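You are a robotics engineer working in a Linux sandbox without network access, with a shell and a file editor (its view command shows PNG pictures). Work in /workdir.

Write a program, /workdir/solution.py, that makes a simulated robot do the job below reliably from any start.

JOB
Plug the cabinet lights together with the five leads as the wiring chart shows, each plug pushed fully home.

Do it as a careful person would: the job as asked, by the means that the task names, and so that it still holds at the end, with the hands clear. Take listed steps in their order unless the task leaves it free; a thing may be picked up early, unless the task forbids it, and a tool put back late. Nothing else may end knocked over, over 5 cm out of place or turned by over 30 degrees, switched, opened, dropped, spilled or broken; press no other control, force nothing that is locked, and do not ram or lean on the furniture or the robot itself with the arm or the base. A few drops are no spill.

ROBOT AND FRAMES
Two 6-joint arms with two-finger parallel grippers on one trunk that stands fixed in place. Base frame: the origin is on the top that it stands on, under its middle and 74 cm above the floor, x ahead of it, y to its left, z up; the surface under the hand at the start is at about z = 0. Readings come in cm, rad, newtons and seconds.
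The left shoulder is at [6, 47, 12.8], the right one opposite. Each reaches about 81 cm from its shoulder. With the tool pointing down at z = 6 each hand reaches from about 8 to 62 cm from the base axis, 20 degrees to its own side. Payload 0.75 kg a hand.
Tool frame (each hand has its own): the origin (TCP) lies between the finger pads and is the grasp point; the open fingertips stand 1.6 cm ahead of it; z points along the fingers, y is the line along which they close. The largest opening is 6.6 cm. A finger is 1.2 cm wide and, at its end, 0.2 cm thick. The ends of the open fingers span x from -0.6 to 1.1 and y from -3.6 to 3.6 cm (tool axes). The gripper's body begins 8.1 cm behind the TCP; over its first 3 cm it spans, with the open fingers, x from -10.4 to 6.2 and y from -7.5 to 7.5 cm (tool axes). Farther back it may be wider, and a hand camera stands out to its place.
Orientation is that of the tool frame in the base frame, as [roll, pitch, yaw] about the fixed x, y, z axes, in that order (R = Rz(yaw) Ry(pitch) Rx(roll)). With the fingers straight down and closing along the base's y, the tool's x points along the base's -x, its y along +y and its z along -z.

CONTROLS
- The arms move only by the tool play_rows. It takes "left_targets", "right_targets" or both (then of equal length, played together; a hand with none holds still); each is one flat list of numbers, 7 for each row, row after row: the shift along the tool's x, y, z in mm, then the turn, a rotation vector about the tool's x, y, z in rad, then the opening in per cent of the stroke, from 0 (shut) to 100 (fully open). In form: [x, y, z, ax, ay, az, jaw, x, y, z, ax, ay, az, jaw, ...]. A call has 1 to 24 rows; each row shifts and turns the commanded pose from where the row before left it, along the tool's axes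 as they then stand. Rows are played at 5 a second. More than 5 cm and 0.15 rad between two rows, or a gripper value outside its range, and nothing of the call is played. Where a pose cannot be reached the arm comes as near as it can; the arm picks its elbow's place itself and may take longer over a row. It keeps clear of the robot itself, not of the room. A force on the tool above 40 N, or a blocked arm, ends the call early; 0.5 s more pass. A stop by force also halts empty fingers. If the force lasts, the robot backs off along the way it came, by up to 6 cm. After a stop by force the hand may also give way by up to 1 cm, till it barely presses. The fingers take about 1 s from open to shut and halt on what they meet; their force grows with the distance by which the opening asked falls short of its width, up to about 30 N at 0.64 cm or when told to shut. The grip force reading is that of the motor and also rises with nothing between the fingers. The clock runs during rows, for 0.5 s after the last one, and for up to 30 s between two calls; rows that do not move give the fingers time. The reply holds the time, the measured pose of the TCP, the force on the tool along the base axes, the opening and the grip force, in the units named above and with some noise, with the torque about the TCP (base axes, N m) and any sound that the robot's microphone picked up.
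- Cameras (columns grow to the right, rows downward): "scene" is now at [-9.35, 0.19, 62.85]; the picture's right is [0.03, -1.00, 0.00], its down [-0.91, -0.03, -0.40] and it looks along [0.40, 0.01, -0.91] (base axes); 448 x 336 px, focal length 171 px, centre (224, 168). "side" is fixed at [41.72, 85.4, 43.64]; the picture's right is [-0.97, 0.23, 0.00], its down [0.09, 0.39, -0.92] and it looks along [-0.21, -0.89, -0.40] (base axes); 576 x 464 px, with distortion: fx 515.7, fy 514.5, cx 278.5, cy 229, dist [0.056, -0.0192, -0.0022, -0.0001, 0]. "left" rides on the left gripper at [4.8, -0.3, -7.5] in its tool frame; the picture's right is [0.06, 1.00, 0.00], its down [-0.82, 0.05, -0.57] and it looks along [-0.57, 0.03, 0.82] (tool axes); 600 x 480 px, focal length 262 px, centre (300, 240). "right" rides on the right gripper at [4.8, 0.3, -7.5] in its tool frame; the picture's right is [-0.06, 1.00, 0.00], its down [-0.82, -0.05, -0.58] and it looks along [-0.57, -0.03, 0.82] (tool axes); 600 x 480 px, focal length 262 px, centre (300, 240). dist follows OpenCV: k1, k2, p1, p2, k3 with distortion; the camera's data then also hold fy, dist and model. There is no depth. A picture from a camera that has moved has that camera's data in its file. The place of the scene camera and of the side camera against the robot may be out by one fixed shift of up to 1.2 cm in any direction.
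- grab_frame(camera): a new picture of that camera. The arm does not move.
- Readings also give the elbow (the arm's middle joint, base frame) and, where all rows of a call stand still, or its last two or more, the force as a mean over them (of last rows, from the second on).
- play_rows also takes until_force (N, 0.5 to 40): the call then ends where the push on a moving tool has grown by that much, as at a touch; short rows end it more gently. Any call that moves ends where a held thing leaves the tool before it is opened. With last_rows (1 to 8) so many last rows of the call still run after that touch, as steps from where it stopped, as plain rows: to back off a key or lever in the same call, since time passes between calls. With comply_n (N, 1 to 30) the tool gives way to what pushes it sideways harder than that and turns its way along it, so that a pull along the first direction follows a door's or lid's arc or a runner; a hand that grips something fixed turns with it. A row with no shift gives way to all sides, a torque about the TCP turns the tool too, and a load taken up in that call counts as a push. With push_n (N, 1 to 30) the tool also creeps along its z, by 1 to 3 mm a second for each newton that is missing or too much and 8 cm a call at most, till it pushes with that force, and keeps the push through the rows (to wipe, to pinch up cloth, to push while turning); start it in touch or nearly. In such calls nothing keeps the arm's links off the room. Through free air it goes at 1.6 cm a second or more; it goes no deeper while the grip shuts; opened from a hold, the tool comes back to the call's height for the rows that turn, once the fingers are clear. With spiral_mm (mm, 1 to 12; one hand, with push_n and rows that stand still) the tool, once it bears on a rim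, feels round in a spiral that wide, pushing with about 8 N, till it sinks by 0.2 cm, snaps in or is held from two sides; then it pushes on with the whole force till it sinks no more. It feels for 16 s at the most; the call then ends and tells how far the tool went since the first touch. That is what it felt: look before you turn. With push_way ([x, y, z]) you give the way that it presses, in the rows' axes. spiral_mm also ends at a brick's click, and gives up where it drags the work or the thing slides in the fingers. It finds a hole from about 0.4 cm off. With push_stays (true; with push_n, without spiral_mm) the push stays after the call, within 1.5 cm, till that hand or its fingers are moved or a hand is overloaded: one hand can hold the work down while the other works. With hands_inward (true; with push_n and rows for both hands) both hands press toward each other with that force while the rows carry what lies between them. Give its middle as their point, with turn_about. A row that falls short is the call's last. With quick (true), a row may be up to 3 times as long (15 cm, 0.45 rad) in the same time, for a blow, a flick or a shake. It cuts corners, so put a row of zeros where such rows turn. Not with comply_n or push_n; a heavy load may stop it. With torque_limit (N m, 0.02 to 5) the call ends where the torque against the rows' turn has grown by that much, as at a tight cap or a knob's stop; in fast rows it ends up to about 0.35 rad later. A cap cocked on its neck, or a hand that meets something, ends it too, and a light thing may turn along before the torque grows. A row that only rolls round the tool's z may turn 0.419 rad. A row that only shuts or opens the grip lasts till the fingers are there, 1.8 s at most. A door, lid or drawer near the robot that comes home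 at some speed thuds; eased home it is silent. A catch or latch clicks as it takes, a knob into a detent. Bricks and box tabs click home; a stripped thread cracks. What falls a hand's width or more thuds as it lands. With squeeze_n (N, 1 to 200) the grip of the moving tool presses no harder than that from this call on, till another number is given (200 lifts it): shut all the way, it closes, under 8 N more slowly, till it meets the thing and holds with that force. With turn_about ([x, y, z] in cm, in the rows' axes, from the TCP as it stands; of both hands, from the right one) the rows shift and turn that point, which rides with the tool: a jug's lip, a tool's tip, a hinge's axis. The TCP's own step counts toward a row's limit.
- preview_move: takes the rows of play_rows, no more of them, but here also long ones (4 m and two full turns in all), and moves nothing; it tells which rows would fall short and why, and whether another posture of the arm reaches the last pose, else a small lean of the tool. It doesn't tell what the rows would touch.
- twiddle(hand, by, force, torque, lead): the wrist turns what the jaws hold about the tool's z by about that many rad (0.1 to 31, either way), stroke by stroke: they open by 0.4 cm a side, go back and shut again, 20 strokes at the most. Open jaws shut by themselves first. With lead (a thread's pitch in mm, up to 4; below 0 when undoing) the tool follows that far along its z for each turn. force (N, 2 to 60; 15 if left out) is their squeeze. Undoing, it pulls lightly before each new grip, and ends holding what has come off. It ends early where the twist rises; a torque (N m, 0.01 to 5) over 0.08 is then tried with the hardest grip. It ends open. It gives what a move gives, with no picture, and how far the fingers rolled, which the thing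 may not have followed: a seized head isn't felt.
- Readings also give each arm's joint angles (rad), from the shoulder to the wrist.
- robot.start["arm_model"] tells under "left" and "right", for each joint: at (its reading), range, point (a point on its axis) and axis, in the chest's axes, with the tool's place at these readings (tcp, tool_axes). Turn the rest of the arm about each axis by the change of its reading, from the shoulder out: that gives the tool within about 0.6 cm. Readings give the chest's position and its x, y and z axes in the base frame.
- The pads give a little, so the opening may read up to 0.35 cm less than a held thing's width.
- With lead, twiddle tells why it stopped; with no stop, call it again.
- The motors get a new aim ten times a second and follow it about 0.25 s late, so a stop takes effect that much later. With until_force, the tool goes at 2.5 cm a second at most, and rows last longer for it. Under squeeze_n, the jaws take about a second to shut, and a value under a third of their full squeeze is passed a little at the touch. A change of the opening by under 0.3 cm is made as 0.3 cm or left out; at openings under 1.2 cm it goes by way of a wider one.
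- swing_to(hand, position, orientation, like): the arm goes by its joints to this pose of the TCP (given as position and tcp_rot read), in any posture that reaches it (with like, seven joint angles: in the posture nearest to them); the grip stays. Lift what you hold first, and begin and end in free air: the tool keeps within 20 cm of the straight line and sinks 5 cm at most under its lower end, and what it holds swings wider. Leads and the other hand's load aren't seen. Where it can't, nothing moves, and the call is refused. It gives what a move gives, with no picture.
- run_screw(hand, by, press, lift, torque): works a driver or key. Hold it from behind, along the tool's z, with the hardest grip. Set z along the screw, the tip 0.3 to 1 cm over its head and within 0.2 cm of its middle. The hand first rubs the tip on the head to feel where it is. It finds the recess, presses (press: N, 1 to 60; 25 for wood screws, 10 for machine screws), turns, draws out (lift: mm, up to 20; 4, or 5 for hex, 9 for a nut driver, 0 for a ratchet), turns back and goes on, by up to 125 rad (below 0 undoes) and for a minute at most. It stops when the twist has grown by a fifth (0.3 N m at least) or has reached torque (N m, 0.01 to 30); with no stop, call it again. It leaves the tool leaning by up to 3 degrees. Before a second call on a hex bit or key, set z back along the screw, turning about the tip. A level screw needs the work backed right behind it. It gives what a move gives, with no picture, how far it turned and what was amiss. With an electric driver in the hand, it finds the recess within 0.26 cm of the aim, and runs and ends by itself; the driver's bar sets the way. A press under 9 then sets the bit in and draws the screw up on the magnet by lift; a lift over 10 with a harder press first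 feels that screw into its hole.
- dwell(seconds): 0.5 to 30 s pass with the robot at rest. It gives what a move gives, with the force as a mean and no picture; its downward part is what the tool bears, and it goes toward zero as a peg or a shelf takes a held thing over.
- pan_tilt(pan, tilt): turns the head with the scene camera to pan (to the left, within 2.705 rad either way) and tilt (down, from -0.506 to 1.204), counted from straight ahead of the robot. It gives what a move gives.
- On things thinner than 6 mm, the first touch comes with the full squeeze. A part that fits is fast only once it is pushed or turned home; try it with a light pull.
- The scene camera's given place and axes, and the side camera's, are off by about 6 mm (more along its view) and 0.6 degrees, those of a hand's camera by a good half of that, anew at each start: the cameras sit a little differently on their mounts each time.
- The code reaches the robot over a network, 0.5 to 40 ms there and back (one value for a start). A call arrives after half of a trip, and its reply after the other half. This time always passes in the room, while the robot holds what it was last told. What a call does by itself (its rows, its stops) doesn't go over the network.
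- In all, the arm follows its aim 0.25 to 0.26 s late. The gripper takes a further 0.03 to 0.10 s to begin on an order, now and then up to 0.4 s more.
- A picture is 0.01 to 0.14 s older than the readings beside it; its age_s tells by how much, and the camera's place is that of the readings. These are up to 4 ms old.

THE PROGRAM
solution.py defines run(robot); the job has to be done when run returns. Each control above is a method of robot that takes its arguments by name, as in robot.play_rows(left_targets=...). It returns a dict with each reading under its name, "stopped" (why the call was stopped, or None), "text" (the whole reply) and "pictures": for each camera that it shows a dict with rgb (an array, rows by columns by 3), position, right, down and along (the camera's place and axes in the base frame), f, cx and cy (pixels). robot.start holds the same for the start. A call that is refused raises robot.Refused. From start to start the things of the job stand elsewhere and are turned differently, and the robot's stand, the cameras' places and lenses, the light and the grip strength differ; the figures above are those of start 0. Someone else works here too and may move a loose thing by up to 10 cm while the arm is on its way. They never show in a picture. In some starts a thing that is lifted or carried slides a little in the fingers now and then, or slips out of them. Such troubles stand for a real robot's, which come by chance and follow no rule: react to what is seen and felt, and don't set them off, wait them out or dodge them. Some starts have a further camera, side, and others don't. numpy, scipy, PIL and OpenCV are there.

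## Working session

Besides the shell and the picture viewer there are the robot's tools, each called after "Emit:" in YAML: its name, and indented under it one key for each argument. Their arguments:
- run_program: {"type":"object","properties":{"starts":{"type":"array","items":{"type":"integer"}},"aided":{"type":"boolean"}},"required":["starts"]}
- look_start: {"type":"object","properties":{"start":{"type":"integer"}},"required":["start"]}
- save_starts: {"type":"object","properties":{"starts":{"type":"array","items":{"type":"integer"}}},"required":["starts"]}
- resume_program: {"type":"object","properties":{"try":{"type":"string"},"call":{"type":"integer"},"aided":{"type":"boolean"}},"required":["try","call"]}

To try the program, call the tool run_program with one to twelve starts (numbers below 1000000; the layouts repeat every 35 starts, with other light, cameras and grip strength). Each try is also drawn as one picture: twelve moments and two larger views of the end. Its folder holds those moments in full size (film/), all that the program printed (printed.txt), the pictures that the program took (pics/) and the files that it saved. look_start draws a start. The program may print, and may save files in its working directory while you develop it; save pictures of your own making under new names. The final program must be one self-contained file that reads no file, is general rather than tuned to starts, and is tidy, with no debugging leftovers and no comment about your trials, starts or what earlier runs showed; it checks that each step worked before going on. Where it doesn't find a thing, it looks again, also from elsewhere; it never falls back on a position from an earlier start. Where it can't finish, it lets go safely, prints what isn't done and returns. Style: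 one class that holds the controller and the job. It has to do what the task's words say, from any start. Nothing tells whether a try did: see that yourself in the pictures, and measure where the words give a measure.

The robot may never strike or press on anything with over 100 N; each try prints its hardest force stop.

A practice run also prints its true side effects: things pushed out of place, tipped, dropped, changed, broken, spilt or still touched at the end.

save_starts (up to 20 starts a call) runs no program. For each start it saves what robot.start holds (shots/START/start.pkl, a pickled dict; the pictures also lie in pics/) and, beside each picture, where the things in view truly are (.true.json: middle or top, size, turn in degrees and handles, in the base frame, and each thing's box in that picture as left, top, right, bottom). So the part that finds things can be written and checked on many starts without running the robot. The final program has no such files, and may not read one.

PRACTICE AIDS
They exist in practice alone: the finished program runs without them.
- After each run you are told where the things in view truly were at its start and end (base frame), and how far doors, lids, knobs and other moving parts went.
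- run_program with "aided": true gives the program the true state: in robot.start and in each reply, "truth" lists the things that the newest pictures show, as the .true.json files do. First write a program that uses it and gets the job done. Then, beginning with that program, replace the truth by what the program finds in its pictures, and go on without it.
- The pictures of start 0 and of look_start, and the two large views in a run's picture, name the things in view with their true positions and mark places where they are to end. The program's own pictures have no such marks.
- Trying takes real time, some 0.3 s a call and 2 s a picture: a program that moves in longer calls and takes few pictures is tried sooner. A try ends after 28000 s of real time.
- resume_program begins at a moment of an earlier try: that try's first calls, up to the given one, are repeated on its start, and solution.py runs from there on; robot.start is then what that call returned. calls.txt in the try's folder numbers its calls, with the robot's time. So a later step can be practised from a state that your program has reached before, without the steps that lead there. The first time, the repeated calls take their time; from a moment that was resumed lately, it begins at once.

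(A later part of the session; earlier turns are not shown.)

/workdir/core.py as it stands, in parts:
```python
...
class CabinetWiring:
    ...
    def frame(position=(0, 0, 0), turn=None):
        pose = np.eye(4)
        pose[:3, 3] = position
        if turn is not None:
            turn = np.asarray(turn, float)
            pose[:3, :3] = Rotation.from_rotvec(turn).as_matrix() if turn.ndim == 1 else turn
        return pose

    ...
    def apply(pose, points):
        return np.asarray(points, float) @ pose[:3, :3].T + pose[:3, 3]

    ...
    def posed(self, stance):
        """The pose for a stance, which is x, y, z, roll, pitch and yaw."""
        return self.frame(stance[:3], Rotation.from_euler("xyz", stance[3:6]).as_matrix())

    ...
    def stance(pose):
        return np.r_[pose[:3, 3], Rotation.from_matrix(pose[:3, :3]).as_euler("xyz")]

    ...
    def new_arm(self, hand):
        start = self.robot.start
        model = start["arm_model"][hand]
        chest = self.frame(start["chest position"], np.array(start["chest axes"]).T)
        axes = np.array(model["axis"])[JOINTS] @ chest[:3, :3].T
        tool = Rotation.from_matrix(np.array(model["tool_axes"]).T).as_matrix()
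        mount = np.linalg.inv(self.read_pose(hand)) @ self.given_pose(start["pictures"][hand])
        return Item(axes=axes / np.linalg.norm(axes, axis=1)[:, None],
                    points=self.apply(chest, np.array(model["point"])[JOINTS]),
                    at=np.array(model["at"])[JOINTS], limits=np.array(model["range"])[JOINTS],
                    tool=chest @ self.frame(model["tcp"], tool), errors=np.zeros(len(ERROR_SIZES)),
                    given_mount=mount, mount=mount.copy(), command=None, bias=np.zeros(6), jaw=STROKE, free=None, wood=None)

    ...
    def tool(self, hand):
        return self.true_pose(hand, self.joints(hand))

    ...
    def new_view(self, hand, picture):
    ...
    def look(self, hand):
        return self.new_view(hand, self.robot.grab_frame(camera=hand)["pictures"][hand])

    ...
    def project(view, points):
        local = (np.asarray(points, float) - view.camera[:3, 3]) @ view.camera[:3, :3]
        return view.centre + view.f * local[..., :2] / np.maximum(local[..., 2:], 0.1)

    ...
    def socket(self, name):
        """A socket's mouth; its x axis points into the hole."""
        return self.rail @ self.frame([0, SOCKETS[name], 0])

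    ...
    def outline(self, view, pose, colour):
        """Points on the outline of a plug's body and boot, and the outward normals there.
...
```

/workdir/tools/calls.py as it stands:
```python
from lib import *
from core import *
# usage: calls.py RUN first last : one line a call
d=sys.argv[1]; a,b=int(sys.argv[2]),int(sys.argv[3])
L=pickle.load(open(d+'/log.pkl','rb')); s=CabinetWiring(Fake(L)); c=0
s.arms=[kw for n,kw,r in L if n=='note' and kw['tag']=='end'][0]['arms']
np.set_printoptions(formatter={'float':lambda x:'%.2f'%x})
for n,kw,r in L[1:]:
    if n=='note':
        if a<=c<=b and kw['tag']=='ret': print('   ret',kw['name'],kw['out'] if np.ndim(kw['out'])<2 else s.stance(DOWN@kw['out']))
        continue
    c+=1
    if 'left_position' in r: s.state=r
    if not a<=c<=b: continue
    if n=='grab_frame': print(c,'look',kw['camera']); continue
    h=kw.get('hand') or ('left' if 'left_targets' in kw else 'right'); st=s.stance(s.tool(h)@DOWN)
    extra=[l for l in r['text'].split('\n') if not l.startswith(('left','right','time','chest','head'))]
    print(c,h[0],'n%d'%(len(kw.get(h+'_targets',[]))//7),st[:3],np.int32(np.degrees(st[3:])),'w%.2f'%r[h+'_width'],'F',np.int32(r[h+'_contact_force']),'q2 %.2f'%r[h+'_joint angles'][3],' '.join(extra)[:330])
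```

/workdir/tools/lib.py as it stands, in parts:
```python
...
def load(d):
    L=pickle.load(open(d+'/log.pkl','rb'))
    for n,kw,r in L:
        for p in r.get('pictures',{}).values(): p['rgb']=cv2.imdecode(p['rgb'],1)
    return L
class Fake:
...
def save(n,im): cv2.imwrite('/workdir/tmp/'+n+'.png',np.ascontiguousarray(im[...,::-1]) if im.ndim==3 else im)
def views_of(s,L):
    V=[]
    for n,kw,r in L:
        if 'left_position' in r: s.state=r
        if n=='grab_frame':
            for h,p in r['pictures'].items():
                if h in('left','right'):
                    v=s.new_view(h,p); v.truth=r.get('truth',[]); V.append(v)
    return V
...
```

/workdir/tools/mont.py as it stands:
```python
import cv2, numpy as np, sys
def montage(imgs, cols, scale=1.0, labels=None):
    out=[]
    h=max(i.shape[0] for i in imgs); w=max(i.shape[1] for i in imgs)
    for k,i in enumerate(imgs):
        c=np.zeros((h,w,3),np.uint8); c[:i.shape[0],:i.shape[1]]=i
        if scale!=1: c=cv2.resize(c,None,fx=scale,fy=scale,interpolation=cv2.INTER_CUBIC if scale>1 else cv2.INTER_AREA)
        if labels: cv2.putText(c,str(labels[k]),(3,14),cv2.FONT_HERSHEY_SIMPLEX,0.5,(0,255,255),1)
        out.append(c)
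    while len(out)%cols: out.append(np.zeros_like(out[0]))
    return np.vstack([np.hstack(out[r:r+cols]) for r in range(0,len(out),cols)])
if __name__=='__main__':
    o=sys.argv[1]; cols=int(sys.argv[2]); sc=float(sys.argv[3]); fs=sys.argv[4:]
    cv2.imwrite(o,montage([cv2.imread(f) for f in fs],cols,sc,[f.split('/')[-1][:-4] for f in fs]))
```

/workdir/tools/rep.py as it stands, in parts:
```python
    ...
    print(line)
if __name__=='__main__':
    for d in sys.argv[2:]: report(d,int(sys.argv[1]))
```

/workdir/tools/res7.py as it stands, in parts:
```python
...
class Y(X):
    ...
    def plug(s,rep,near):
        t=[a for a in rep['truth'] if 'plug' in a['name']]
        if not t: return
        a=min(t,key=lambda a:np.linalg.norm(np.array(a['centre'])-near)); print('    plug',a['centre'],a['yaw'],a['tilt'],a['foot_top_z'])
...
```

```bash
cd /workdir && cat > tools/presses.py <<'E'
from lib import *
from core import *
# usage: presses.py RUN first last
np.set_printoptions(formatter={'float':lambda x:'%.1f'%x})
def presses(d,a=0,b=99999):
    L=pickle.load(open(d+'/log.pkl','rb')); s=CabinetWiring(Fake(L)); c=0; out=[]
    end=[kw for n,kw,r in L if n=='note' and kw['tag']=='end'][0]; s.arms=end['arms']; s.rail=end['rail']; seq=[]; tag=None
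    for n,kw,r in L[1:]:
        if n=='note':
            t=kw['tag']
            if t=='plan': mv=kw['move']
            if t=='press': seq.append(dict(kw,F=s.state[mv.hand+'_contact_force'],w=s.state[mv.hand+'_width'],rot=s.stance(s.tool(mv.hand)@held)[3:]))
            if t=='aim': held=kw['held']; out[-1]['kind']='aim'; out[-1]['hole']=kw['hole']
            if t=='held': held=kw['held']; out[-1]['kind']='held'; out[-1]['held']=held
            if t=='ret' and kw['name']=='press': tag=(seq,kw['out']); seq=[]
            continue
        c+=1
        if 'left_position' in r: s.state=r
        if n=='grab_frame' and c>57:
            p=r['pictures'][kw['camera']]
            out.append(dict(call=c,kind='press' if tag else None,press=tag,pic=p,state=s.state,truth=r.get('truth',[]),mv=mv,held=locals().get('held'))); tag=None
    return s,[o for o in out if o['kind'] and a<=o['call']<=b]
def view(s,o):
    s.state=o['state']; p=dict(o['pic'],rgb=cv2.imdecode(o['pic']['rgb'],1)); return s.new_view(o['mv'].hand,p)
def true_plug(s,o):
    s.state=o['state']; est=(s.tool(o['mv'].hand)@o['held']@s.frame([-.1,0,0]))[:3,3]
    P=[x for x in o['truth'] if 'plug' in x['name']]
    if not P: return est,None
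    return est,min(P,key=lambda x:np.linalg.norm(x['centre']-est))
if __name__=='__main__':
    s,O=presses(sys.argv[1],int(sys.argv[2]),int(sys.argv[3])); ims=[]
    for o in O:
        est,P=true_plug(s,o)
        print(o['call'],o['kind'],o['mv'].socket,'t-e',10*(P['centre']-est),'tilt',P['tilt'],'yaw',P['yaw'],'w',o['state'][o['mv'].hand+'_width'],end=' ')
        if o['press']: print('d',' '.join('%.0f'%(100*q['depth']) for q in o['press'][0]),'F',np.array(o['press'][0][-1]['F']),'off',10*o['press'][0][-1]['off'],o['press'][1],end='')
        print()
        v=view(s,o); im=v.rgb[130:400,200:400].copy(); im=np.uint8(255*(im/255)**.7); cv2.putText(im,'%d %s'%(o['call'],o['kind']),(2,12),0,.45,(0,255,0)); ims.append(im)
    ims=ims[:14]; ims+=[0*ims[0]]*(-len(ims)%7); save('a',np.vstack([np.hstack(ims[i:i+7]) for i in range(0,len(ims),7)]))
E
./py tools/presses.py runs/015_start6 299 505
```

```text
312 held light C t-e [-2.7 -2.9 -0.2] tilt 90 yaw -167.0 w 1.09 
316 aim light C t-e [-1.8 -1.4 2.0] tilt 90 yaw 69.0 w 1.09 
335 press light C t-e [-2.8 -1.0 1.8] tilt 84 yaw 5.0 w 1.09 d 11 19 29 36 43 46 48 50 53 54 56 62 F [-32.4 -2.0 -9.4] off [0.6 0.1] False
338 aim light C t-e [-1.8 -0.8 1.7] tilt 81 yaw 0.0 w 1.09 
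351 press light C t-e [-2.6 -1.1 1.3] tilt 80 yaw 1.0 w 1.09 d 10 10 9 16 17 17 18 F [-23.5 -1.9 5.9] off [0.7 0.8] False
354 aim light C t-e [-1.7 -1.2 0.8] tilt 81 yaw 0.0 w 1.09 
366 press light C t-e [-2.6 -1.1 1.4] tilt 80 yaw 2.0 w 1.09 d 12 26 29 30 33 33 F [-20.0 -3.8 0.8] off [0.4 0.7] False
369 aim light C t-e [-2.0 -1.1 1.3] tilt 81 yaw 0.0 w 1.09 
380 press light C t-e [-2.6 -0.9 1.1] tilt 80 yaw 1.0 w 1.09 d 6 6 6 6 6 F [-16.8 -1.6 -0.4] off [0.7 -0.8] False
383 aim light C t-e [-2.0 -0.4 1.2] tilt 81 yaw 2.0 w 1.09 
394 press light C t-e [-2.4 -1.0 1.9] tilt 80 yaw 1.0 w 1.09 d 5 5 5 6 5 F [-17.7 -2.2 0.7] off [0.4 -0.7] False
397 aim light C t-e [-2.6 -1.3 1.7] tilt 81 yaw 0.0 w 1.09 
416 press light C t-e [-1.8 -0.4 1.0] tilt 83 yaw 0.0 w 1.09 d 7 8 9 16 35 39 38 40 46 49 51 53 F [-36.6 -1.8 1.2] off [2.2 1.3] False
457 held light C t-e [-2.5 -0.8 0.2] tilt 90 yaw 141.0 w 1.09 
461 aim light C t-e [-2.6 -1.5 0.3] tilt 90 yaw 133.0 w 1.09 
476 press light C t-e [-2.6 -0.9 0.4] tilt 90 yaw -168.0 w 1.09 d 16 26 35 46 47 54 59 102 F [-14.1 2.2 -9.9] off [0.3 0.2] True
```

View /workdir/tmp/a.png

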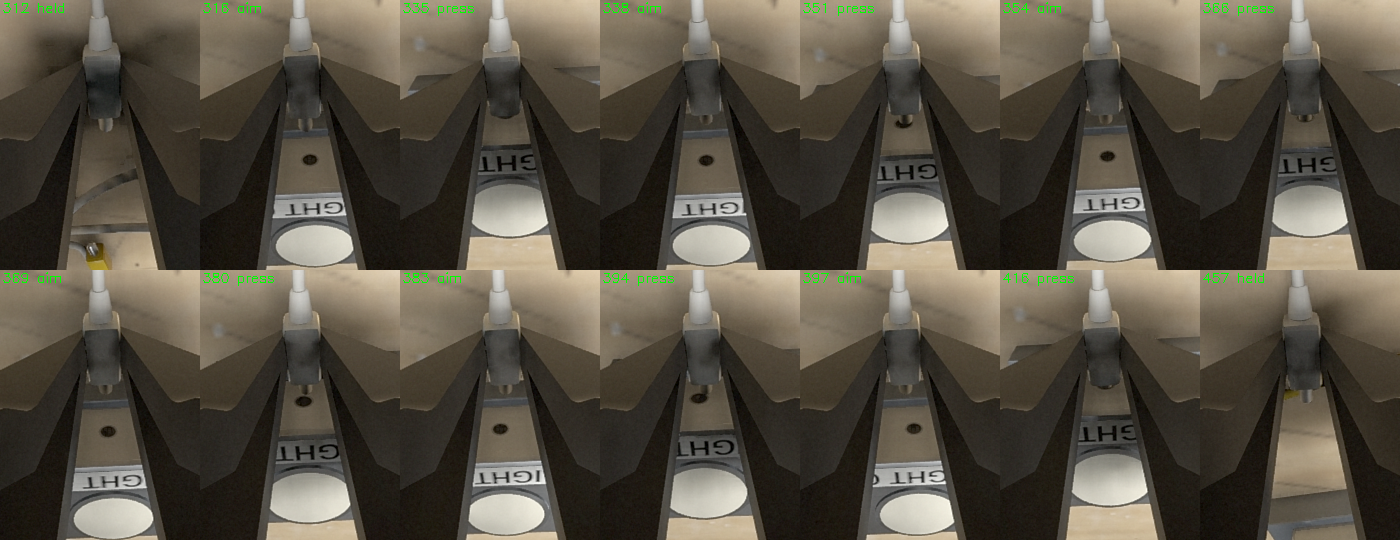

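```bash
cd /workdir && cat > tmp/p3.py <<'E'
from presses import *
rows=[]
for d in sorted(glob.glob('runs/015_*')):
    s,O=presses(d)
    for i,o in enumerate(O):
        if o['kind']=='held' and i+2<len(O) and O[i+1]['kind']=='aim' and O[i+2]['kind']=='press':
            a,p=O[i+1],O[i+2]; mv=o['mv']; h=mv.hand
            e0,P0=true_plug(s,o); e1,P1=true_plug(s,a); e2,P2=true_plug(s,p)
            hz=s.rail[2,3]+(0.6*a['hole'][2] if a['hole'] is not None else 0)
            dz=(P1['centre'][2]-e1[2])-(3.41-hz)
            r=np.linalg.norm(e0[:2]-s.arms[h].points[0][:2]); q=p['press'][0]
            rows.append((dz,'%s %4d %s %s %-4s r%2.0f ez%.2f tz%.1f dz%5.1f hz%5.1f tilt %d %d %d F%2.0f %s d%.2f offz%5.1f %s'%(d[-1],o['call'],h[0],mv.lead.colour[0],mv.socket[:3]+mv.socket[-1],r,e0[2],P0['centre'][2],10*dz,10*(hz-3.41),P0['tilt'],P1['tilt'],P2['tilt'],q[-1]['force'],'ok  ' if p['press'][1] else 'MISS',q[-1]['depth'],10*q[min(4,len(q)-1)]['off'][1],'' if not any(mv.lean) else mv.lean)))
for _,r in sorted(rows): print(r)
E
./py tmp/p3.py
```

```text
7  252 l r driT r36 ez3.49 tz3.4 dz-10.1 hz  0.6 tilt 90 72 46 F22 MISS d1.16 offz  1.2 
5 1182 r w ligC r20 ez0.98 tz0.7 dz -3.8 hz  0.1 tilt 88 85 84 F10 MISS d-0.01 offz -1.1 
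1  237 l w splA r30 ez0.80 tz0.6 dz -2.4 hz  0.3 tilt 90 93 95 F20 MISS d0.28 offz  0.7 
0   65 r w ligB r36 ez0.83 tz0.6 dz -2.1 hz  0.4 tilt 90 89 88 F10 MISS d-0.29 offz -1.9 
5 1053 r w ligC r19 ez0.83 tz0.7 dz -1.8 hz  0.1 tilt 86 82 81 F10 MISS d0.06 offz -0.7 
0  548 r w ligC r21 ez0.59 tz0.6 dz -1.6 hz  0.5 tilt 90 90 93 F15 ok   d0.54 offz -0.5 (0, 0, -0.2)
8  529 r y splN r24 ez0.64 tz0.6 dz -1.6 hz  0.5 tilt 90 92 93 F18 ok   d0.63 offz  0.9 
0  319 l w splC r37 ez0.58 tz0.6 dz -1.3 hz  0.4 tilt 90 90 91 F12 ok   d0.80 offz  0.2 
6  518 r w splC r55 ez0.80 tz0.6 dz -1.1 hz -0.4 tilt 90 91 91 F20 ok   d0.87 offz  0.5 
4   70 r w ligA r51 ez0.60 tz0.6 dz -1.0 hz  0.0 tilt 90 90 90 F10 ok   d0.72 offz  0.8 (0, 0, -0.2)
6  187 l w splA r40 ez0.63 tz0.6 dz -0.9 hz -0.9 tilt 90 90 90 F15 ok   d0.78 offz  0.2 
3  460 r y splN r21 ez0.55 tz0.6 dz -0.9 hz  1.2 tilt 90 93 93 F18 MISS d0.50 offz -0.2 
0  263 l w splA r29 ez0.60 tz0.6 dz -0.8 hz  0.3 tilt 90 90 93 F12 ok   d0.80 offz -0.1 
0  148 l w splB r40 ez0.58 tz0.6 dz -0.8 hz  0.2 tilt 90 90 91 F10 ok   d0.81 offz  0.2 
4  240 l w splB r37 ez0.61 tz0.6 dz -0.8 hz  0.2 tilt 90 90 90 F20 ok   d0.67 offz  0.2 
8  409 l r driT r24 ez0.61 tz0.6 dz -0.8 hz  0.4 tilt 90 90 91 F20 ok   d0.88 offz  0.5 (0, 0, -0.2)
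2  472 l r senN r35 ez0.58 tz0.6 dz -0.7 hz  0.3 tilt 90 89 91 F18 ok   d0.89 offz -0.2 
8  177 r w ligA r45 ez0.64 tz0.6 dz -0.6 hz  0.2 tilt 90 90 90 F10 ok   d0.79 offz  0.6 
1  512 l r senN r40 ez0.52 tz0.6 dz -0.6 hz  0.2 tilt 90 89 89 F15 ok   d0.85 offz  0.8 
7  619 l r senN r45 ez0.62 tz0.7 dz -0.6 hz  0.4 tilt 88 87 90 F12 ok   d0.74 offz  0.6 
0  204 r w ligA r51 ez0.60 tz0.6 dz -0.6 hz  0.5 tilt 90 89 91 F22 ok   d0.77 offz  0.6 
1  332 r w ligC r19 ez0.55 tz0.7 dz -0.5 hz -0.2 tilt 90 89 88 F22 ok   d0.90 offz -0.1 (0, 0, 0.2)
6  741 l y splN r49 ez0.56 tz0.6 dz -0.5 hz -0.6 tilt 90 90 90 F12 ok   d0.79 offz  0.2 
6  457 r w ligC r28 ez0.58 tz0.6 dz -0.5 hz -0.7 tilt 90 90 90 F18 ok   d1.02 offz -0.1 
6   68 r w ligB r40 ez0.59 tz0.6 dz -0.5 hz -0.8 tilt 90 90 91 F22 ok   d0.85 offz  0.1 
6  579 l r driT r26 ez0.64 tz0.6 dz -0.4 hz -0.6 tilt 90 90 90 F18 ok   d0.62 offz  0.5 (0, 0, -0.2)
5  705 l y senT r42 ez0.96 tz0.9 dz -0.4 hz  0.6 tilt 75 88 88 F18 ok   d0.80 offz  0.9 
2  184 r w ligA r51 ez0.60 tz0.6 dz -0.4 hz -0.4 tilt 90 90 90 F22 ok   d1.01 offz -0.2 
7  196 l w splA r28 ez0.64 tz0.6 dz -0.3 hz  0.6 tilt 90 90 90 F10 ok   d0.88 offz  0.2 
1  452 l r driT r19 ez0.66 tz0.6 dz -0.1 hz  0.2 tilt 90 92 91 F15 ok   d0.70 offz -0.6 
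5  453 l r senN r46 ez0.53 tz0.6 dz -0.1 hz  0.5 tilt 90 91 91 F10 ok   d0.74 offz  0.2 
8   65 r w ligB r35 ez0.64 tz0.6 dz -0.1 hz  0.2 tilt 90 90 90 F10 ok   d0.87 offz  0.5 
5   68 r w ligB r30 ez0.60 tz0.6 dz -0.1 hz  0.3 tilt 90 90 89 F15 ok   d0.73 offz -0.0 
8  290 r w ligC r26 ez0.62 tz0.6 dz -0.0 hz  0.2 tilt 90 90 90 F18 ok   d0.88 offz  0.2 
7   70 l r driT r28 ez0.62 tz0.6 dz  0.1 hz  0.6 tilt 90 90 90 F28 MISS d0.67 offz -0.1 
2   66 r w ligB r40 ez0.56 tz0.6 dz  0.1 hz -0.5 tilt 90 90 90 F22 ok   d0.97 offz -0.2 
4  553 r y splN r38 ez0.59 tz0.6 dz  0.2 hz -0.2 tilt 90 90 89 F18 ok   d0.77 offz  0.5 
0  434 l r driT r17 ez0.57 tz0.6 dz  0.2 hz -0.2 tilt 90 90 90 F12 ok   d0.80 offz -0.3 (0, -0.25, 0.0)
1  395 r w splC r55 ez0.64 tz0.6 dz  0.2 hz  0.2 tilt 90 90 90 F15 ok   d0.87 offz -0.4 
5  396 l r driT r27 ez0.58 tz0.6 dz  0.2 hz  0.6 tilt 90 90 91 F12 ok   d0.65 offz  0.1 
5  256 r w splB r46 ez1.27 tz1.2 dz  0.2 hz  0.6 tilt 90 88 90 F22 MISS d0.59 offz -0.1 
5  821 r w ligA r37 ez0.63 tz0.6 dz  0.3 hz  0.2 tilt 90 90 90 F15 ok   d0.89 offz  0.1 
5  323 r w splB r48 ez3.28 tz3.3 dz  0.3 hz  0.5 tilt 92 84 83 F10 MISS d0.06 offz  0.0 (0, 0, -0.2)
6  130 l w splB r40 ez0.62 tz0.6 dz  0.3 hz -0.8 tilt 90 90 90 F15 ok   d0.76 offz -0.4 
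3  241 r w ligC r22 ez0.61 tz0.6 dz  0.3 hz  1.0 tilt 90 90 89 F18 ok   d0.94 offz  0.2 
8  634 l y senT r38 ez0.64 tz0.7 dz  0.3 hz  0.6 tilt 85 84 86 F25 ok   d0.83 offz  1.1 
0  374 l r senN r42 ez0.60 tz0.6 dz  0.3 hz -0.0 tilt 90 90 90 F15 ok   d0.96 offz -0.5 
1   65 r w ligB r37 ez0.59 tz0.6 dz  0.3 hz  0.0 tilt 90 90 90 F18 ok   d0.92 offz -0.1 
6  247 r w ligA r25 ez0.60 tz0.6 dz  0.3 hz -0.5 tilt 90 91 90 F25 ok   d0.83 offz -0.9 
5  507 r y splN r38 ez0.60 tz0.6 dz  0.3 hz  0.7 tilt 90 91 91 F12 ok   d0.88 offz -0.2 
8  121 l w splB r40 ez0.62 tz0.6 dz  0.4 hz  0.6 tilt 90 90 89 F18 ok   d0.95 offz  0.2 
3  180 r w splC r51 ez0.63 tz0.6 dz  0.5 hz  1.3 tilt 90 90 90 F20 ok   d0.93 offz -0.5 
3  366 r w ligA r38 ez0.58 tz0.6 dz  0.5 hz  1.0 tilt 90 91 91 F15 ok   d0.82 offz -0.2 (0, 0, 0.2)
2  307 l w splC r36 ez0.58 tz0.6 dz  0.6 hz -0.0 tilt 90 90 90 F20 ok   d0.92 offz -0.4 
8  471 l r senN r41 ez0.53 tz0.6 dz  0.7 hz  0.7 tilt 90 89 89 F15 ok   d0.93 offz -0.0 
8  351 r w splC r54 ez0.61 tz0.6 dz  0.7 hz  0.4 tilt 90 90 89 F18 ok   d1.02 offz -0.1 
8  233 l w splA r31 ez0.61 tz0.6 dz  0.7 hz  0.6 tilt 90 90 89 F18 ok   d0.90 offz  0.3 
2  412 r w ligC r23 ez0.60 tz0.6 dz  0.8 hz -0.5 tilt 90 90 89 F15 ok   d0.87 offz -1.1 
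5  562 r y senT r33 ez0.62 tz0.7 dz  0.8 hz  0.8 tilt 87 87 89 F15 MISS d0.35 offz  0.2 
6  637 l r senN r40 ez0.51 tz0.6 dz  0.8 hz -0.5 tilt 90 90 90 F18 ok   d0.81 offz -0.1 
2  246 l w splA r29 ez0.61 tz0.6 dz  0.8 hz  0.2 tilt 90 90 89 F18 ok   d0.84 offz -0.9 
4  359 l r senN r40 ez0.63 tz0.6 dz  0.9 hz -0.0 tilt 90 90 89 F25 ok   d0.85 offz -0.9 
7  557 l r driT r30 ez0.64 tz0.7 dz  0.9 hz  0.4 tilt 87 87 87 F18 ok   d0.82 offz  0.3 
4  760 l r driT r21 ez0.56 tz0.6 dz  0.9 hz  0.0 tilt 90 89 87 F22 ok   d0.74 offz -0.1 
7  418 l r driT r29 ez0.64 tz0.7 dz  1.1 hz  0.5 tilt 86 87 88 F28 MISS d0.75 offz  0.0 
5  189 r w splB r46 ez0.64 tz0.7 dz  1.2 hz  0.5 tilt 85 85 89 F22 MISS d0.57 offz -0.9 
4  301 r w ligC r21 ez0.63 tz0.6 dz  1.2 hz  0.4 tilt 90 90 88 F12 ok   d0.80 offz  0.5 
4  648 l y senT r56 ez0.60 tz0.6 dz  1.2 hz  0.0 tilt 90 90 88 F25 ok   d0.81 offz -1.5 
1  179 r w ligA r55 ez0.61 tz0.6 dz  1.2 hz  0.3 tilt 90 90 88 F20 ok   d0.76 offz -1.0 
7  135 r w ligA r48 ez0.60 tz0.6 dz  1.2 hz  0.4 tilt 90 90 88 F25 ok   d0.89 offz -0.2 
3  123 l w splB r40 ez0.64 tz0.6 dz  1.3 hz  1.6 tilt 90 93 92 F15 ok   d0.80 offz -1.4 
6  312 r w ligC r58 ez0.62 tz0.6 dz  1.3 hz -0.7 tilt 90 90 84 F28 MISS d0.62 offz -0.3 
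2  124 l w splB r36 ez0.64 tz0.7 dz  1.3 hz -0.1 tilt 87 87 87 F22 ok   d0.96 offz -0.1 
0  491 l y senT r54 ez0.64 tz0.6 dz  1.4 hz  0.1 tilt 90 90 89 F15 ok   d0.77 offz -1.2 (0, 0, -0.2)
3   65 r w ligB r36 ez0.58 tz0.6 dz  1.5 hz  1.1 tilt 90 89 89 F22 ok   d0.94 offz -0.6 
1  615 l y splN r48 ez0.68 tz0.9 dz  1.6 hz  0.3 tilt 77 88 87 F20 ok   d0.79 offz -0.6 
5 1311 r w ligC r20 ez0.61 tz0.8 dz  1.7 hz  0.1 tilt 85 85 85 F12 MISS d0.36 offz  0.1 
1  121 l w splB r39 ez0.57 tz0.7 dz  1.7 hz  0.5 tilt 87 87 87 F18 ok   d0.87 offz -0.0 
5  125 l w splB r44 ez0.64 tz0.7 dz  1.9 hz  0.3 tilt 90 92 88 F18 MISS d0.28 offz -0.2 (-0.2, 0, 0.0)
7  678 r w ligC r36 ez0.57 tz0.7 dz  2.0 hz  0.6 tilt 90 92 79 F28 MISS d0.62 offz -1.0 (0.2, 0, 0.0)
5  766 l w splA r28 ez0.65 tz0.6 dz  2.0 hz  0.4 tilt 90 90 86 F15 ok   d0.65 offz  0.5 
4  126 l w splA r35 ez0.67 tz0.9 dz  2.0 hz -0.3 tilt 90 90 87 F20 ok   d0.66 offz -0.9 (-0.35, 0, 0.0)
5  881 r w ligC r23 ez0.57 tz0.7 dz  2.1 hz  0.2 tilt 90 89 84 F28 MISS d0.56 offz  0.4 (0.2, 0, 0.0)
4  183 r w ligB r33 ez0.58 tz0.7 dz  2.6 hz  0.3 tilt 91 91 87 F18 ok   d0.75 offz -1.1 (0.2, 0, 0.0)
0  609 l y splN r54 ez0.76 tz0.8 dz  3.1 hz  0.3 tilt 81 89 86 F25 ok   d0.76 offz -1.3 
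```

```bash
cd /workdir && ./py tools/calls.py runs/015_start7 80 101 | cut -c1-190; ./py tools/calls.py runs/015_start5 136 153 | cut -c1-190; ./py tools/calls.py runs/015_start5 272 283 | cut -c1-190
```

```text
80 l n1 [33.08 23.32 4.55] [0 0 0] w1.10 F [-8  4  0] q2 1.97 
81 l n1 [33.20 23.34 4.54] [0 0 0] w1.10 F [-9  2  0] q2 1.96 
82 l n1 [33.26 23.37 4.56] [0 0 0] w1.10 F [-15   5   1] q2 1.96 
83 l n1 [33.31 23.38 4.57] [0 0 0] w1.10 F [-15   5   0] q2 1.96 
84 l n1 [33.32 23.38 4.57] [0 0 0] w1.10 F [-17   4  -2] q2 1.96 
85 l n1 [33.36 23.40 4.56] [0 0 0] w1.10 F [-19   1  -4] q2 1.96 
86 l n1 [33.54 23.43 4.58] [0 0 0] w1.08 F [-21   1  -9] q2 1.96 
87 l n1 [33.55 23.45 4.58] [0 0 0] w1.10 F [-25   2  -6] q2 1.96 
88 l n1 [33.55 23.46 4.58] [0 0 0] w1.10 F [-29   3  -5] q2 1.96 
89 l n1 [33.55 23.47 4.58] [0 0 0] w1.10 F [-35   4  -3] q2 1.96 
90 l n1 [33.55 23.48 4.59] [0 0 0] w1.10 F [-37   6  -4] q2 1.95 
91 l n1 [33.60 23.34 4.56] [0 0 0] w1.10 F [ 2 -2  2] q2 1.94 stops so far: 1, the hardest at 40 N stopped in row 1 (left hand): the force on the tool passed its limit at 40 N (the readings 
92 l n2 [33.60 23.36 4.57] [0 0 0] w1.08 F [ 2 -2 -9] q2 1.94 stops so far: 1, the hardest at 40 N
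   ret press False
93 look left
94 l n5 [33.42 23.31 4.81] [ 0 -1  0] w1.10 F [ 21 -13 -16] q2 1.98 stops so far: 1, the hardest at 40 N
95 l n7 [33.24 23.33 4.97] [-1 -3  1] w1.10 F [ 12  -3 -15] q2 2.01 stops so far: 1, the hardest at 40 N
   ret plug_in False
96 l n7 [26.87 23.24 5.56] [ 0 -1  1] w0.00 F [0 0 0] q2 2.15 stops so far: 1, the hardest at 40 N stopped in row 5 (left hand): the held thing left the tool; the commanded pose is now the m
97 l n5 [25.37 22.93 2.60] [0 0 1] w0.00 F [0 0 1] q2 2.20 stops so far: 1, the hardest at 40 N
98 l n2 [25.31 23.01 2.51] [0 0 1] w2.20 F [1 0 1] q2 2.21 stops so far: 1, the hardest at 40 N
99 l n5 [25.32 22.87 5.31] [-1  0  1] w2.20 F [ 0  0 -3] q2 2.18 stops so far: 1, the hardest at 40 N
100 l n4 [25.29 22.82 9.82] [-1 -1  1] w2.20 F [ 0  1 -3] q2 2.11 stops so far: 1, the hardest at 40 N
   ret connect False
101 l n3 [25.24 22.79 12.37] [-2 -1  1] w2.20 F [ 0  0 -4] q2 2.06 stops so far: 1, the hardest at 40 N
136 l n1 [28.10 -4.79 4.75] [0 0 0] w1.08 F [-12  14   0] q2 0.80 
137 l n1 [28.20 -4.81 4.76] [0 0 0] w1.08 F [-14  14  -1] q2 0.79 
138 l n1 [28.24 -4.81 4.77] [0 0 0] w1.08 F [-10  -3   6] q2 0.79 
139 l n1 [28.25 -4.82 4.78] [0 0 0] w1.08 F [-19  13   0] q2 0.79 
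140 l n1 [28.28 -4.82 4.78] [0 0 0] w1.08 F [-15  -2   3] q2 0.79 
141 l n1 [28.33 -4.84 4.76] [0 0 0] w1.08 F [-20   5   1] q2 0.79 
142 l n1 [28.57 -4.79 4.72] [0 0 0] w1.08 F [-1  5 -3] q2 0.79 stops so far: 1 stopped in row 1 (left hand): the arm was blocked; the commanded pose is now the measured one
143 l n2 [28.56 -4.78 4.75] [0 0 0] w1.08 F [ -2   6 -11] q2 0.79 stops so far: 1
   ret press False
144 look left
145 l n4 [28.53 -4.72 4.72] [0 0 0] w1.08 F [ 12 -20  -8] q2 0.84 stops so far: 1
146 l n7 [28.45 -4.63 4.90] [-1 -1  0] w1.12 F [  4   0 -16] q2 0.89 stops so far: 1
   ret plug_in False
147 l n7 [28.42 -4.64 4.91] [-3 -2  2] w1.12 F [-1  0 -1] q2 0.97 stops so far: 2, the hardest at 40 N stopped in row 4 (left hand): the force on the tool passed its limit at 40 N (the readi
148 l n10 [19.66 -5.04 3.61] [0 0 0] w0.25 F [0 1 0] q2 1.10 stops so far: 2, the hardest at 40 N
149 l n2 [19.71 -5.02 3.62] [0 0 0] w2.16 F [ 0  0 -1] q2 1.10 stops so far: 2, the hardest at 40 N
150 l n5 [19.65 -5.14 7.17] [-1  0  0] w2.16 F [ 1  0 -2] q2 1.05 stops so far: 2, the hardest at 40 N
151 l n3 [19.69 -5.16 10.29] [-2  0  0] w2.16 F [ 0 -1 -2] q2 0.99 stops so far: 2, the hardest at 40 N
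   ret connect False
152 l n3 [19.77 -5.17 12.69] [-2 -1  0] w2.16 F [ 0 -1 -1] q2 0.94 stops so far: 2, the hardest at 40 N
153 l n7 [32.12 9.07 20.58] [-1  0  0] w6.59 F [ 4 -6  2] q2 1.18 stops so far: 2, the hardest at 40 N
272 r n1 [28.85 -4.86 4.72] [0 0 0] w1.08 F [-19  -3   0] q2 1.41 stops so far: 4, the hardest at 40 N
273 r n1 [28.88 -4.85 4.74] [0 0 0] w1.08 F [-22  -3   0] q2 1.41 stops so far: 4, the hardest at 40 N
274 r n1 [28.91 -4.86 4.74] [0 0 0] w1.08 F [-24  -6  -1] q2 1.41 stops so far: 4, the hardest at 40 N
275 r n1 [29.06 -4.82 4.73] [0 0 0] w1.08 F [ 0 -2 -4] q2 1.41 stops so far: 5, the hardest at 40 N stopped in row 1 (right hand): the arm was blocked; the commanded pose is now the measured
276 r n2 [29.06 -4.82 4.73] [0 0 0] w1.08 F [ 3  6 -1] q2 1.41 stops so far: 5, the hardest at 40 N
   ret press False
277 look right
278 r n4 [29.03 -4.83 4.71] [ 0 -1  0] w1.08 F [14 16 -6] q2 1.43 stops so far: 5, the hardest at 40 N
279 r n8 [28.84 -4.88 4.79] [ 1 -2 -1] w1.12 F [  9   4 -11] q2 1.46 stops so far: 5, the hardest at 40 N
   ret plug_in False
280 r n7 [20.26 -5.21 4.90] [0 0 0] w0.00 F [-1 -3  0] q2 1.61 stops so far: 5, the hardest at 40 N stopped in row 6 (right hand): the held thing left the tool; the commanded pose is now the
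281 r n4 [20.19 -4.81 2.51] [ 0  0 -1] w0.00 F [0 0 2] q2 1.63 stops so far: 5, the hardest at 40 N
282 r n2 [20.10 -4.83 2.44] [ 0  0 -1] w2.20 F [0 0 3] q2 1.63 stops so far: 5, the hardest at 40 N
283 r n5 [19.98 -4.94 4.92] [0 0 0] w2.20 F [ 0  0 -3] q2 1.61 stops so far: 5, the hardest at 40 N
```

```bash
cd /workdir && cat > tmp/p4.py <<'E'
from presses import *
def crop(s,o,held=None,sc=3):
    v=view(s,o); pose=v.tool@(o['held'] if held is None else held)
    im=v.rgb[130:280,270:335]; im=cv2.resize(np.uint8(255*(im/255)**.55),None,fx=sc,fy=sc,interpolation=cv2.INTER_CUBIC)
    P=[(x,y,.6) for x in(-1.2,1.2) for y in(-.5,0,.5)]+[(-1.2,y,-.6) for y in(-.55,.55)]+[(2.2,0,0),(1.93,.275,0),(1.93,-.275,0),(-2.4,.28,0),(-2.4,-.28,0),(-2.4,0,.28)]
    for u in s.project(v,s.apply(pose,P)): cv2.circle(im,tuple(np.int32((u-[270,130]+.5)*sc)),1,(0,255,0),-1)
    e,P=true_plug(s,o); cv2.putText(im,'%d t%d'%(o['call'],P['tilt']),(2,12),0,.45,(0,255,0))
    return im
if __name__=='__main__':
    rows=[]
    for d,cs in (('0',(148,374,491,65)),('5',(68,396,507,881))):
        s,O=presses('runs/015_start'+d); row=[]
        for i,o in enumerate(O):
            if o['call'] in cs: row+=[crop(s,o),crop(s,O[i+1])]
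        rows.append(np.hstack(row))
    save('a',np.vstack(rows))
E
./py tmp/p4.py
```

```text
(no output)
```

View /workdir/tmp/a.png

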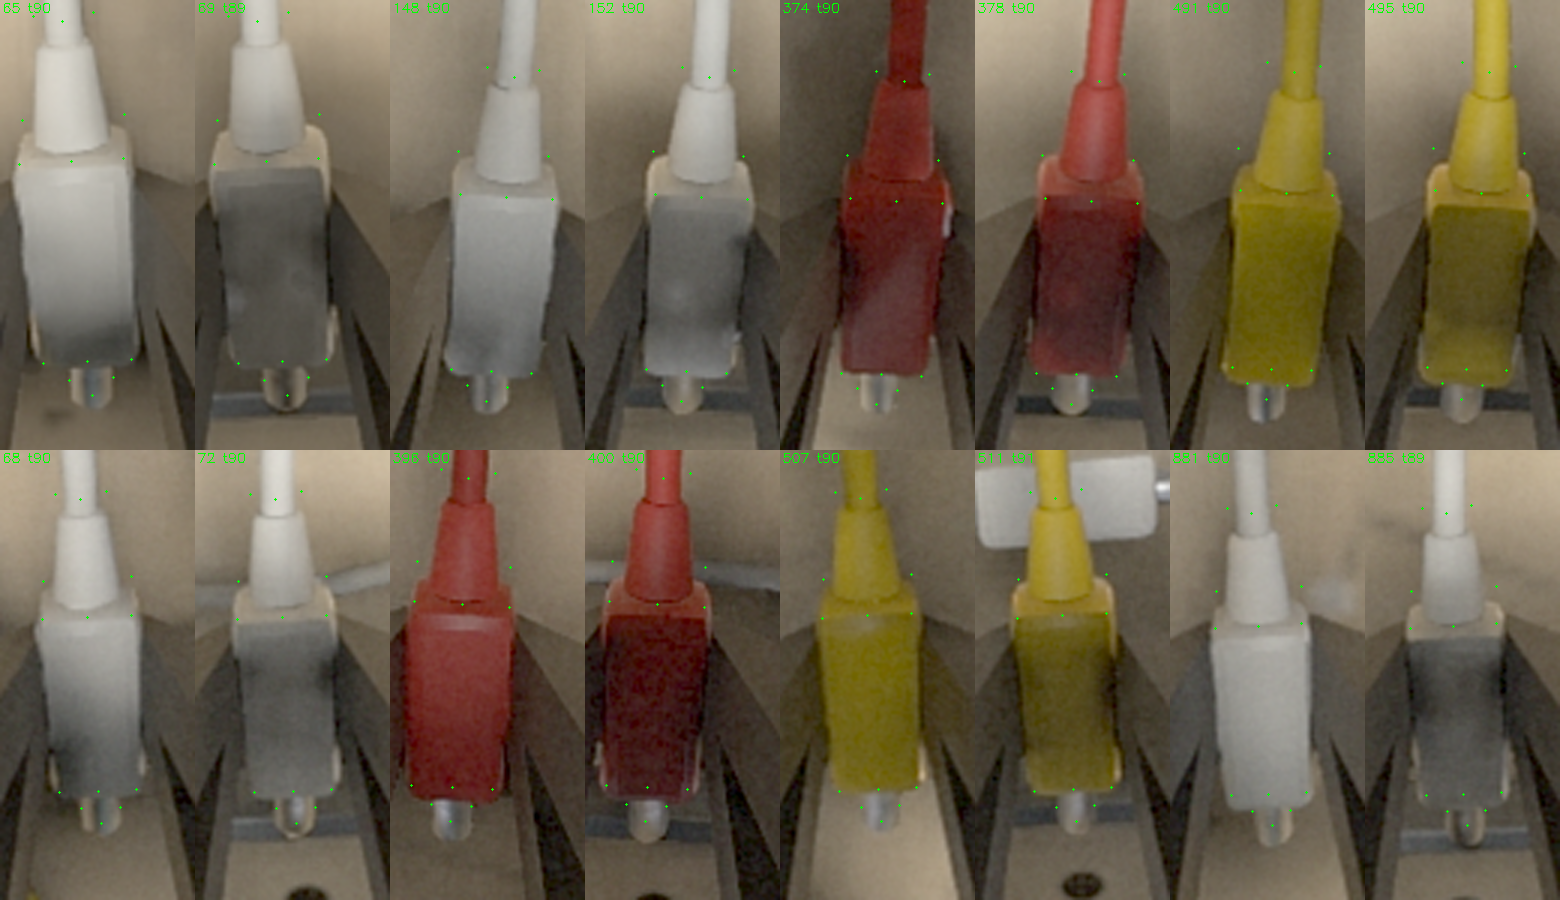

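```bash
cd /workdir && cat > tmp/p5.py <<'E'
from presses import *
def feat(v):
    g=np.log(v.rgb.astype(np.float32)+10); g=cv2.GaussianBlur(g,(0,0),.8)
    return np.sqrt((cv2.Sobel(g,-1,1,0)**2+cv2.Sobel(g,-1,0,1)**2).sum(2))
ims=[]
for d in sorted(glob.glob('runs/015_*')):
    s,O=presses(d); line=d[-1]+': '
    for i,o in enumerate(O):
        if o['kind']=='held' and i+1<len(O) and O[i+1]['kind']=='aim':
            a,b=view(s,o),view(s,O[i+1]); A,B=np.minimum(feat(a),1),np.minimum(feat(b),1); out=[]
            for x,hh,ww in((-1.9,16,14),(1.6,16,10)):
                u,v=s.project(a,s.apply(a.tool@o['held'],[x,0,0.2])).round().astype(int)
                m=cv2.matchTemplate(B[v-hh-20:v+hh+20,u-ww-3:u+ww+3],A[v-hh:v+hh,u-ww:u+ww],cv2.TM_CCOEFF_NORMED)
                k=np.unravel_index(m.argmax(),m.shape); out.append(k[0]-20)
            line+='%d(%d,%d) '%(o['call'],*out)
    print(line)
E
./py tmp/p5.py
```

```text
0: 65(-2,1) 148(-2,1) 204(0,0) 263(-2,1) 319(-2,-1) 374(16,0) 434(4,-1) 491(0,1) 548(-1,1) 609(0,1) 
1: 65(-1,6) 121(0,0) 179(0,4) 237(-3,-1) 332(0,-1) 395(0,-1) 452(-2,5) 512(-1,13) 615(0,0) 
2: 66(-3,10) 124(0,1) 184(-1,0) 246(-1,1) 307(-1,0) 412(-2,-4) 472(1,5) 
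3: 65(0,9) 123(0,-6) 180(0,0) 241(0,1) 366(-1,4) 460(-1,0) 
4: 70(1,0) 126(0,0) 183(0,2) 240(-3,-6) 301(0,2) 359(2,1) 553(1,1) 648(-1,0) 760(1,-1) 
5: 68(-2,0) 125(-3,0) 189(1,3) 256(0,1) 323(3,-1) 396(0,-2) 453(1,2) 507(-1,1) 562(-1,0) 705(-1,0) 766(-2,0) 821(-1,0) 881(0,2) 1053(1,16) 1182(0,15) 1311(0,1) 
6: 68(0,1) 130(0,0) 187(-2,1) 247(0,1) 312(1,1) 457(0,1) 518(0,0) 579(0,1) 637(0,9) 741(-1,0) 
7: 70(0,1) 135(0,3) 196(0,0) 252(1,15) 418(0,3) 557(-1,0) 619(0,13) 678(-2,-1) 
8: 65(-1,7) 121(-1,0) 177(-2,6) 233(-1,1) 290(0,0) 351(0,2) 409(0,4) 471(0,0) 529(-3,10) 634(2,0) 
```

```bash
cd /workdir && cat > tools/clasps.py <<'E'
from lib import *
from core import *
# usage: clasps.py RUN:call ... : the close views before the clasp that ended at that call
np.set_printoptions(formatter={'float':lambda x:'%.2f'%x})
ims=[]
for arg in sys.argv[1:]:
    d,call=arg.split(':'); call=int(call)
    L=pickle.load(open('runs/'+d+'/log.pkl','rb')); s=CabinetWiring(Fake(L)); c=0
    end=[kw for n,kw,r in L if n=='note' and kw['tag']=='end'][0]; s.arms=end['arms']; s.rail=end['rail']; V=[]; st=None; hist=[]
    for n,kw,r in L[1:]:
        if n=='note':
            if kw['tag']=='plan' and c<call: mv=kw['move']; V=[]; hist=[]; st=None; grip=None
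            if kw['tag']=='ret' and kw['name']=='inspect': st=kw['out']; hist=[]; nV=len(V)
            if kw['tag']=='ret' and kw['name']=='clasp': grip=kw['args'][1]
            continue
        c+=1
        if c>call: break
        if 'left_position' in r: s.state=r
        if n=='grab_frame': V.append((dict(r['pictures'][kw['camera']]),s.state,r.get('truth',[])))
        else: hist.append((s.tool(mv.hand)[:3,3],r[mv.hand+'_width'],'reach' in r['text']) if c>57 else None)
    print(arg,mv.lead.colour,'stance',st,'grip',None if grip is None else grip[:3,3])
    at=mv.plug.at if st is None else st[:2]
    P=sorted([x for x in V[-1][2] if 'plug' in x['name']],key=lambda x:np.linalg.norm(x['centre'][:2]-at))
    if P: print('   true',P[0]['centre'],P[0]['tilt'])
    if grip is not None: print('   ',' '.join('%s w%.2f%s'%(p-grip[:3,3],w,'!' if e else '') for p,w,e in hist[2:8]))
    for p,state,_ in V[:2]:
        s.state=state; p['rgb']=cv2.imdecode(p['rgb'],1); v=s.new_view(mv.hand,p)
        pose=s.posed(st if st is not None else [*mv.plug.at,.6,0,0,mv.plug.yaw])
        cc=s.project(v,pose[:3,3]).round().astype(int); size=65; sc=2; im=np.pad(v.rgb,((200,200),(200,200),(0,0))); cc=np.clip(cc,-100,[700,580])
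        im=im[cc[1]+200-size:cc[1]+200+size,cc[0]+200-size:cc[0]+200+size]; im=cv2.resize(np.uint8(255*(im/255)**.7),None,fx=sc,fy=sc,interpolation=cv2.INTER_CUBIC)
        for u in s.project(v,s.apply(pose,s.outline(v,pose,mv.lead.colour)[0])): cv2.circle(im,tuple(np.int32((u-cc+size+.5)*sc)),1,(0,255,0),-1)
        cv2.putText(im,arg[4:],(2,12),0,.45,(0,255,255)); ims.append(im)
ims+=[0*ims[0]]*(-len(ims)%6); save('a',np.vstack([np.hstack(ims[i:i+6]) for i in range(0,len(ims),6)]))
E
./py tools/clasps.py 015_start1:{678,718,804,844} 015_start2:{371,534,608} 015_start3:561 015_start4:{428,611} 015_start6:{801,949}
```

```text
015_start1:678 yellow stance [22.17 -1.26 0.96 0.21 0.40 1.65] grip [22.14 -0.72 2.09]
   true [22.0, -1.5, 1.2] 71
    [0.40 0.11 0.23] w2.24 [0.36 0.05 0.12] w2.24 [0.36 0.08 0.11] w2.24 [0.38 0.06 0.12] w2.24 [0.39 0.05 0.13] w2.24 [0.33 1.15 2.30] w2.21
015_start1:718 yellow stance [22.49 -1.12 1.09 0.23 -0.09 1.52] grip [22.49 -1.14 2.26]
   true [22.3, -1.3, 1.3] 100
    [0.27 -0.05 0.22] w2.21 [0.27 -0.05 0.22] w2.21 [0.27 -0.04 0.22] w2.21 [0.27 -0.05 0.21] w2.21 [0.28 -0.05 0.20] w2.21 [0.33 -0.21 2.46] w2.21
015_start1:804 yellow stance [25.41 -0.10 0.99 0.25 0.25 -0.09] grip [25.78 -0.13 2.10]
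   true [25.2, -0.4, 1.1] 74
    [0.10 -0.28 0.24] w2.26 [0.09 -0.23 0.24] w2.26 [0.09 -0.23 0.25] w2.26 [0.09 -0.23 0.26] w2.26 [0.09 -0.24 0.27] w2.26 [0.82 -0.46 2.73] w2.26
015_start1:844 yellow stance [26.12 -0.18 0.52 -0.02 0.13 -0.03] grip [26.36 -0.19 1.72]
   true [25.8, -0.4, 1.0] 79
    [0.28 -0.25 0.25] w2.18 [0.27 -0.23 0.26] w2.18 [0.27 -0.22 0.26] w2.18 [0.27 -0.23 0.24] w2.18 [0.27 -0.22 0.24] w2.18 [0.63 -0.15 2.23] w2.18
015_start2:371 white stance [6.30 -23.96 0.63 -0.01 0.00 -1.98] grip [6.26 -24.05 1.80]
   true [6.3, -23.9, 0.6] 90
    [0.31 0.10 -0.09] w2.22 [0.31 0.10 -0.08] w2.22 [0.31 0.09 -0.08] w2.22 [0.31 0.08 -0.05] w2.26 [0.32 0.07 -0.05] w2.26 [0.52 0.15 2.44] w2.26
015_start2:534 red stance [22.48 40.90 0.61 0.09 0.00 1.47] grip [22.46 40.70 1.83]
   true [22.2, 41.0, 0.6] 90
    [-0.10 -0.17 0.66] w2.18 [-0.16 -0.12 0.58] w2.18 [-0.14 -0.05 0.51] w2.18 [-0.15 0.01 0.51] w2.18 [-0.17 0.04 0.49] w2.18 [-0.22 -0.68 3.65] w2.18
015_start2:608 yellow stance [13.67 1.42 0.60 0.11 0.00 2.33] grip [13.61 1.48 1.77]
   true [13.5, 1.5, 0.7] 87
    [-0.16 0.73 1.00] w2.22 [-0.18 0.77 0.77] w2.22 [-0.17 0.76 0.77] w2.22 [-0.17 0.74 0.78] w2.22 [-0.16 0.73 0.78] w2.22 [-0.26 1.24 3.71] w2.22
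015_start3:561 yellow stance [25.84 7.07 0.64 0.11 0.00 -0.09] grip [25.93 7.06 1.81]
   true [25.2, 7.8, 0.6] 90
    [-1.40 2.73 6.78] w2.22 [-1.96 3.56 9.03] w2.22
015_start4:428 red stance [8.26 31.22 0.56 -0.07 0.00 2.26] grip [7.89 31.04 1.98]
   true [8.1, 31.1, 0.6] 90
    [0.29 -0.09 0.05] w2.18 [0.29 -0.15 0.07] w2.24 [0.24 -0.13 0.10] w2.24 [0.18 -0.20 0.07] w2.24 [0.17 -0.22 0.14] w1.26 [0.17 -0.20 0.13] w2.24
015_start4:611 yellow stance [13.87 -8.69 0.59 0.01 0.00 -1.70] grip [13.86 -8.78 1.76]
   true [13.8, -8.7, 0.6] 90
    [-0.36 -0.05 0.26] w2.24 [-0.36 -0.01 0.10] w2.24 [-0.35 -0.06 0.08] w2.24 [-0.34 -0.09 0.07] w2.24 [-0.34 -0.09 0.06] w2.24 [-0.47 0.15 2.23] w2.24
015_start6:801 yellow stance [28.45 -11.35 0.57 -0.01 0.00 -0.72] grip [28.39 -11.28 2.03]
   true [28.1, -11.5, 0.6] 90
    [0.51 0.12 0.41] w2.18 [0.50 0.11 0.36] w2.18 [0.49 0.12 0.30] w2.21 [0.48 0.11 0.29] w2.21 [0.48 0.10 0.28] w2.21 [0.50 -0.04 2.49] w2.18
015_start6:949 yellow stance [22.82 -10.00 0.58 0.14 0.00 -1.34] grip [22.77 -9.81 1.83]
   true [22.5, -10.0, 0.7] 90
    [0.05 0.59 0.13] w2.24 [0.15 0.56 0.12] w2.24 [0.14 0.55 0.03] w2.24 [0.14 0.54 0.03] w2.24 [0.13 0.52 0.04] w2.24 [-0.11 1.58 2.04] w2.24
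```

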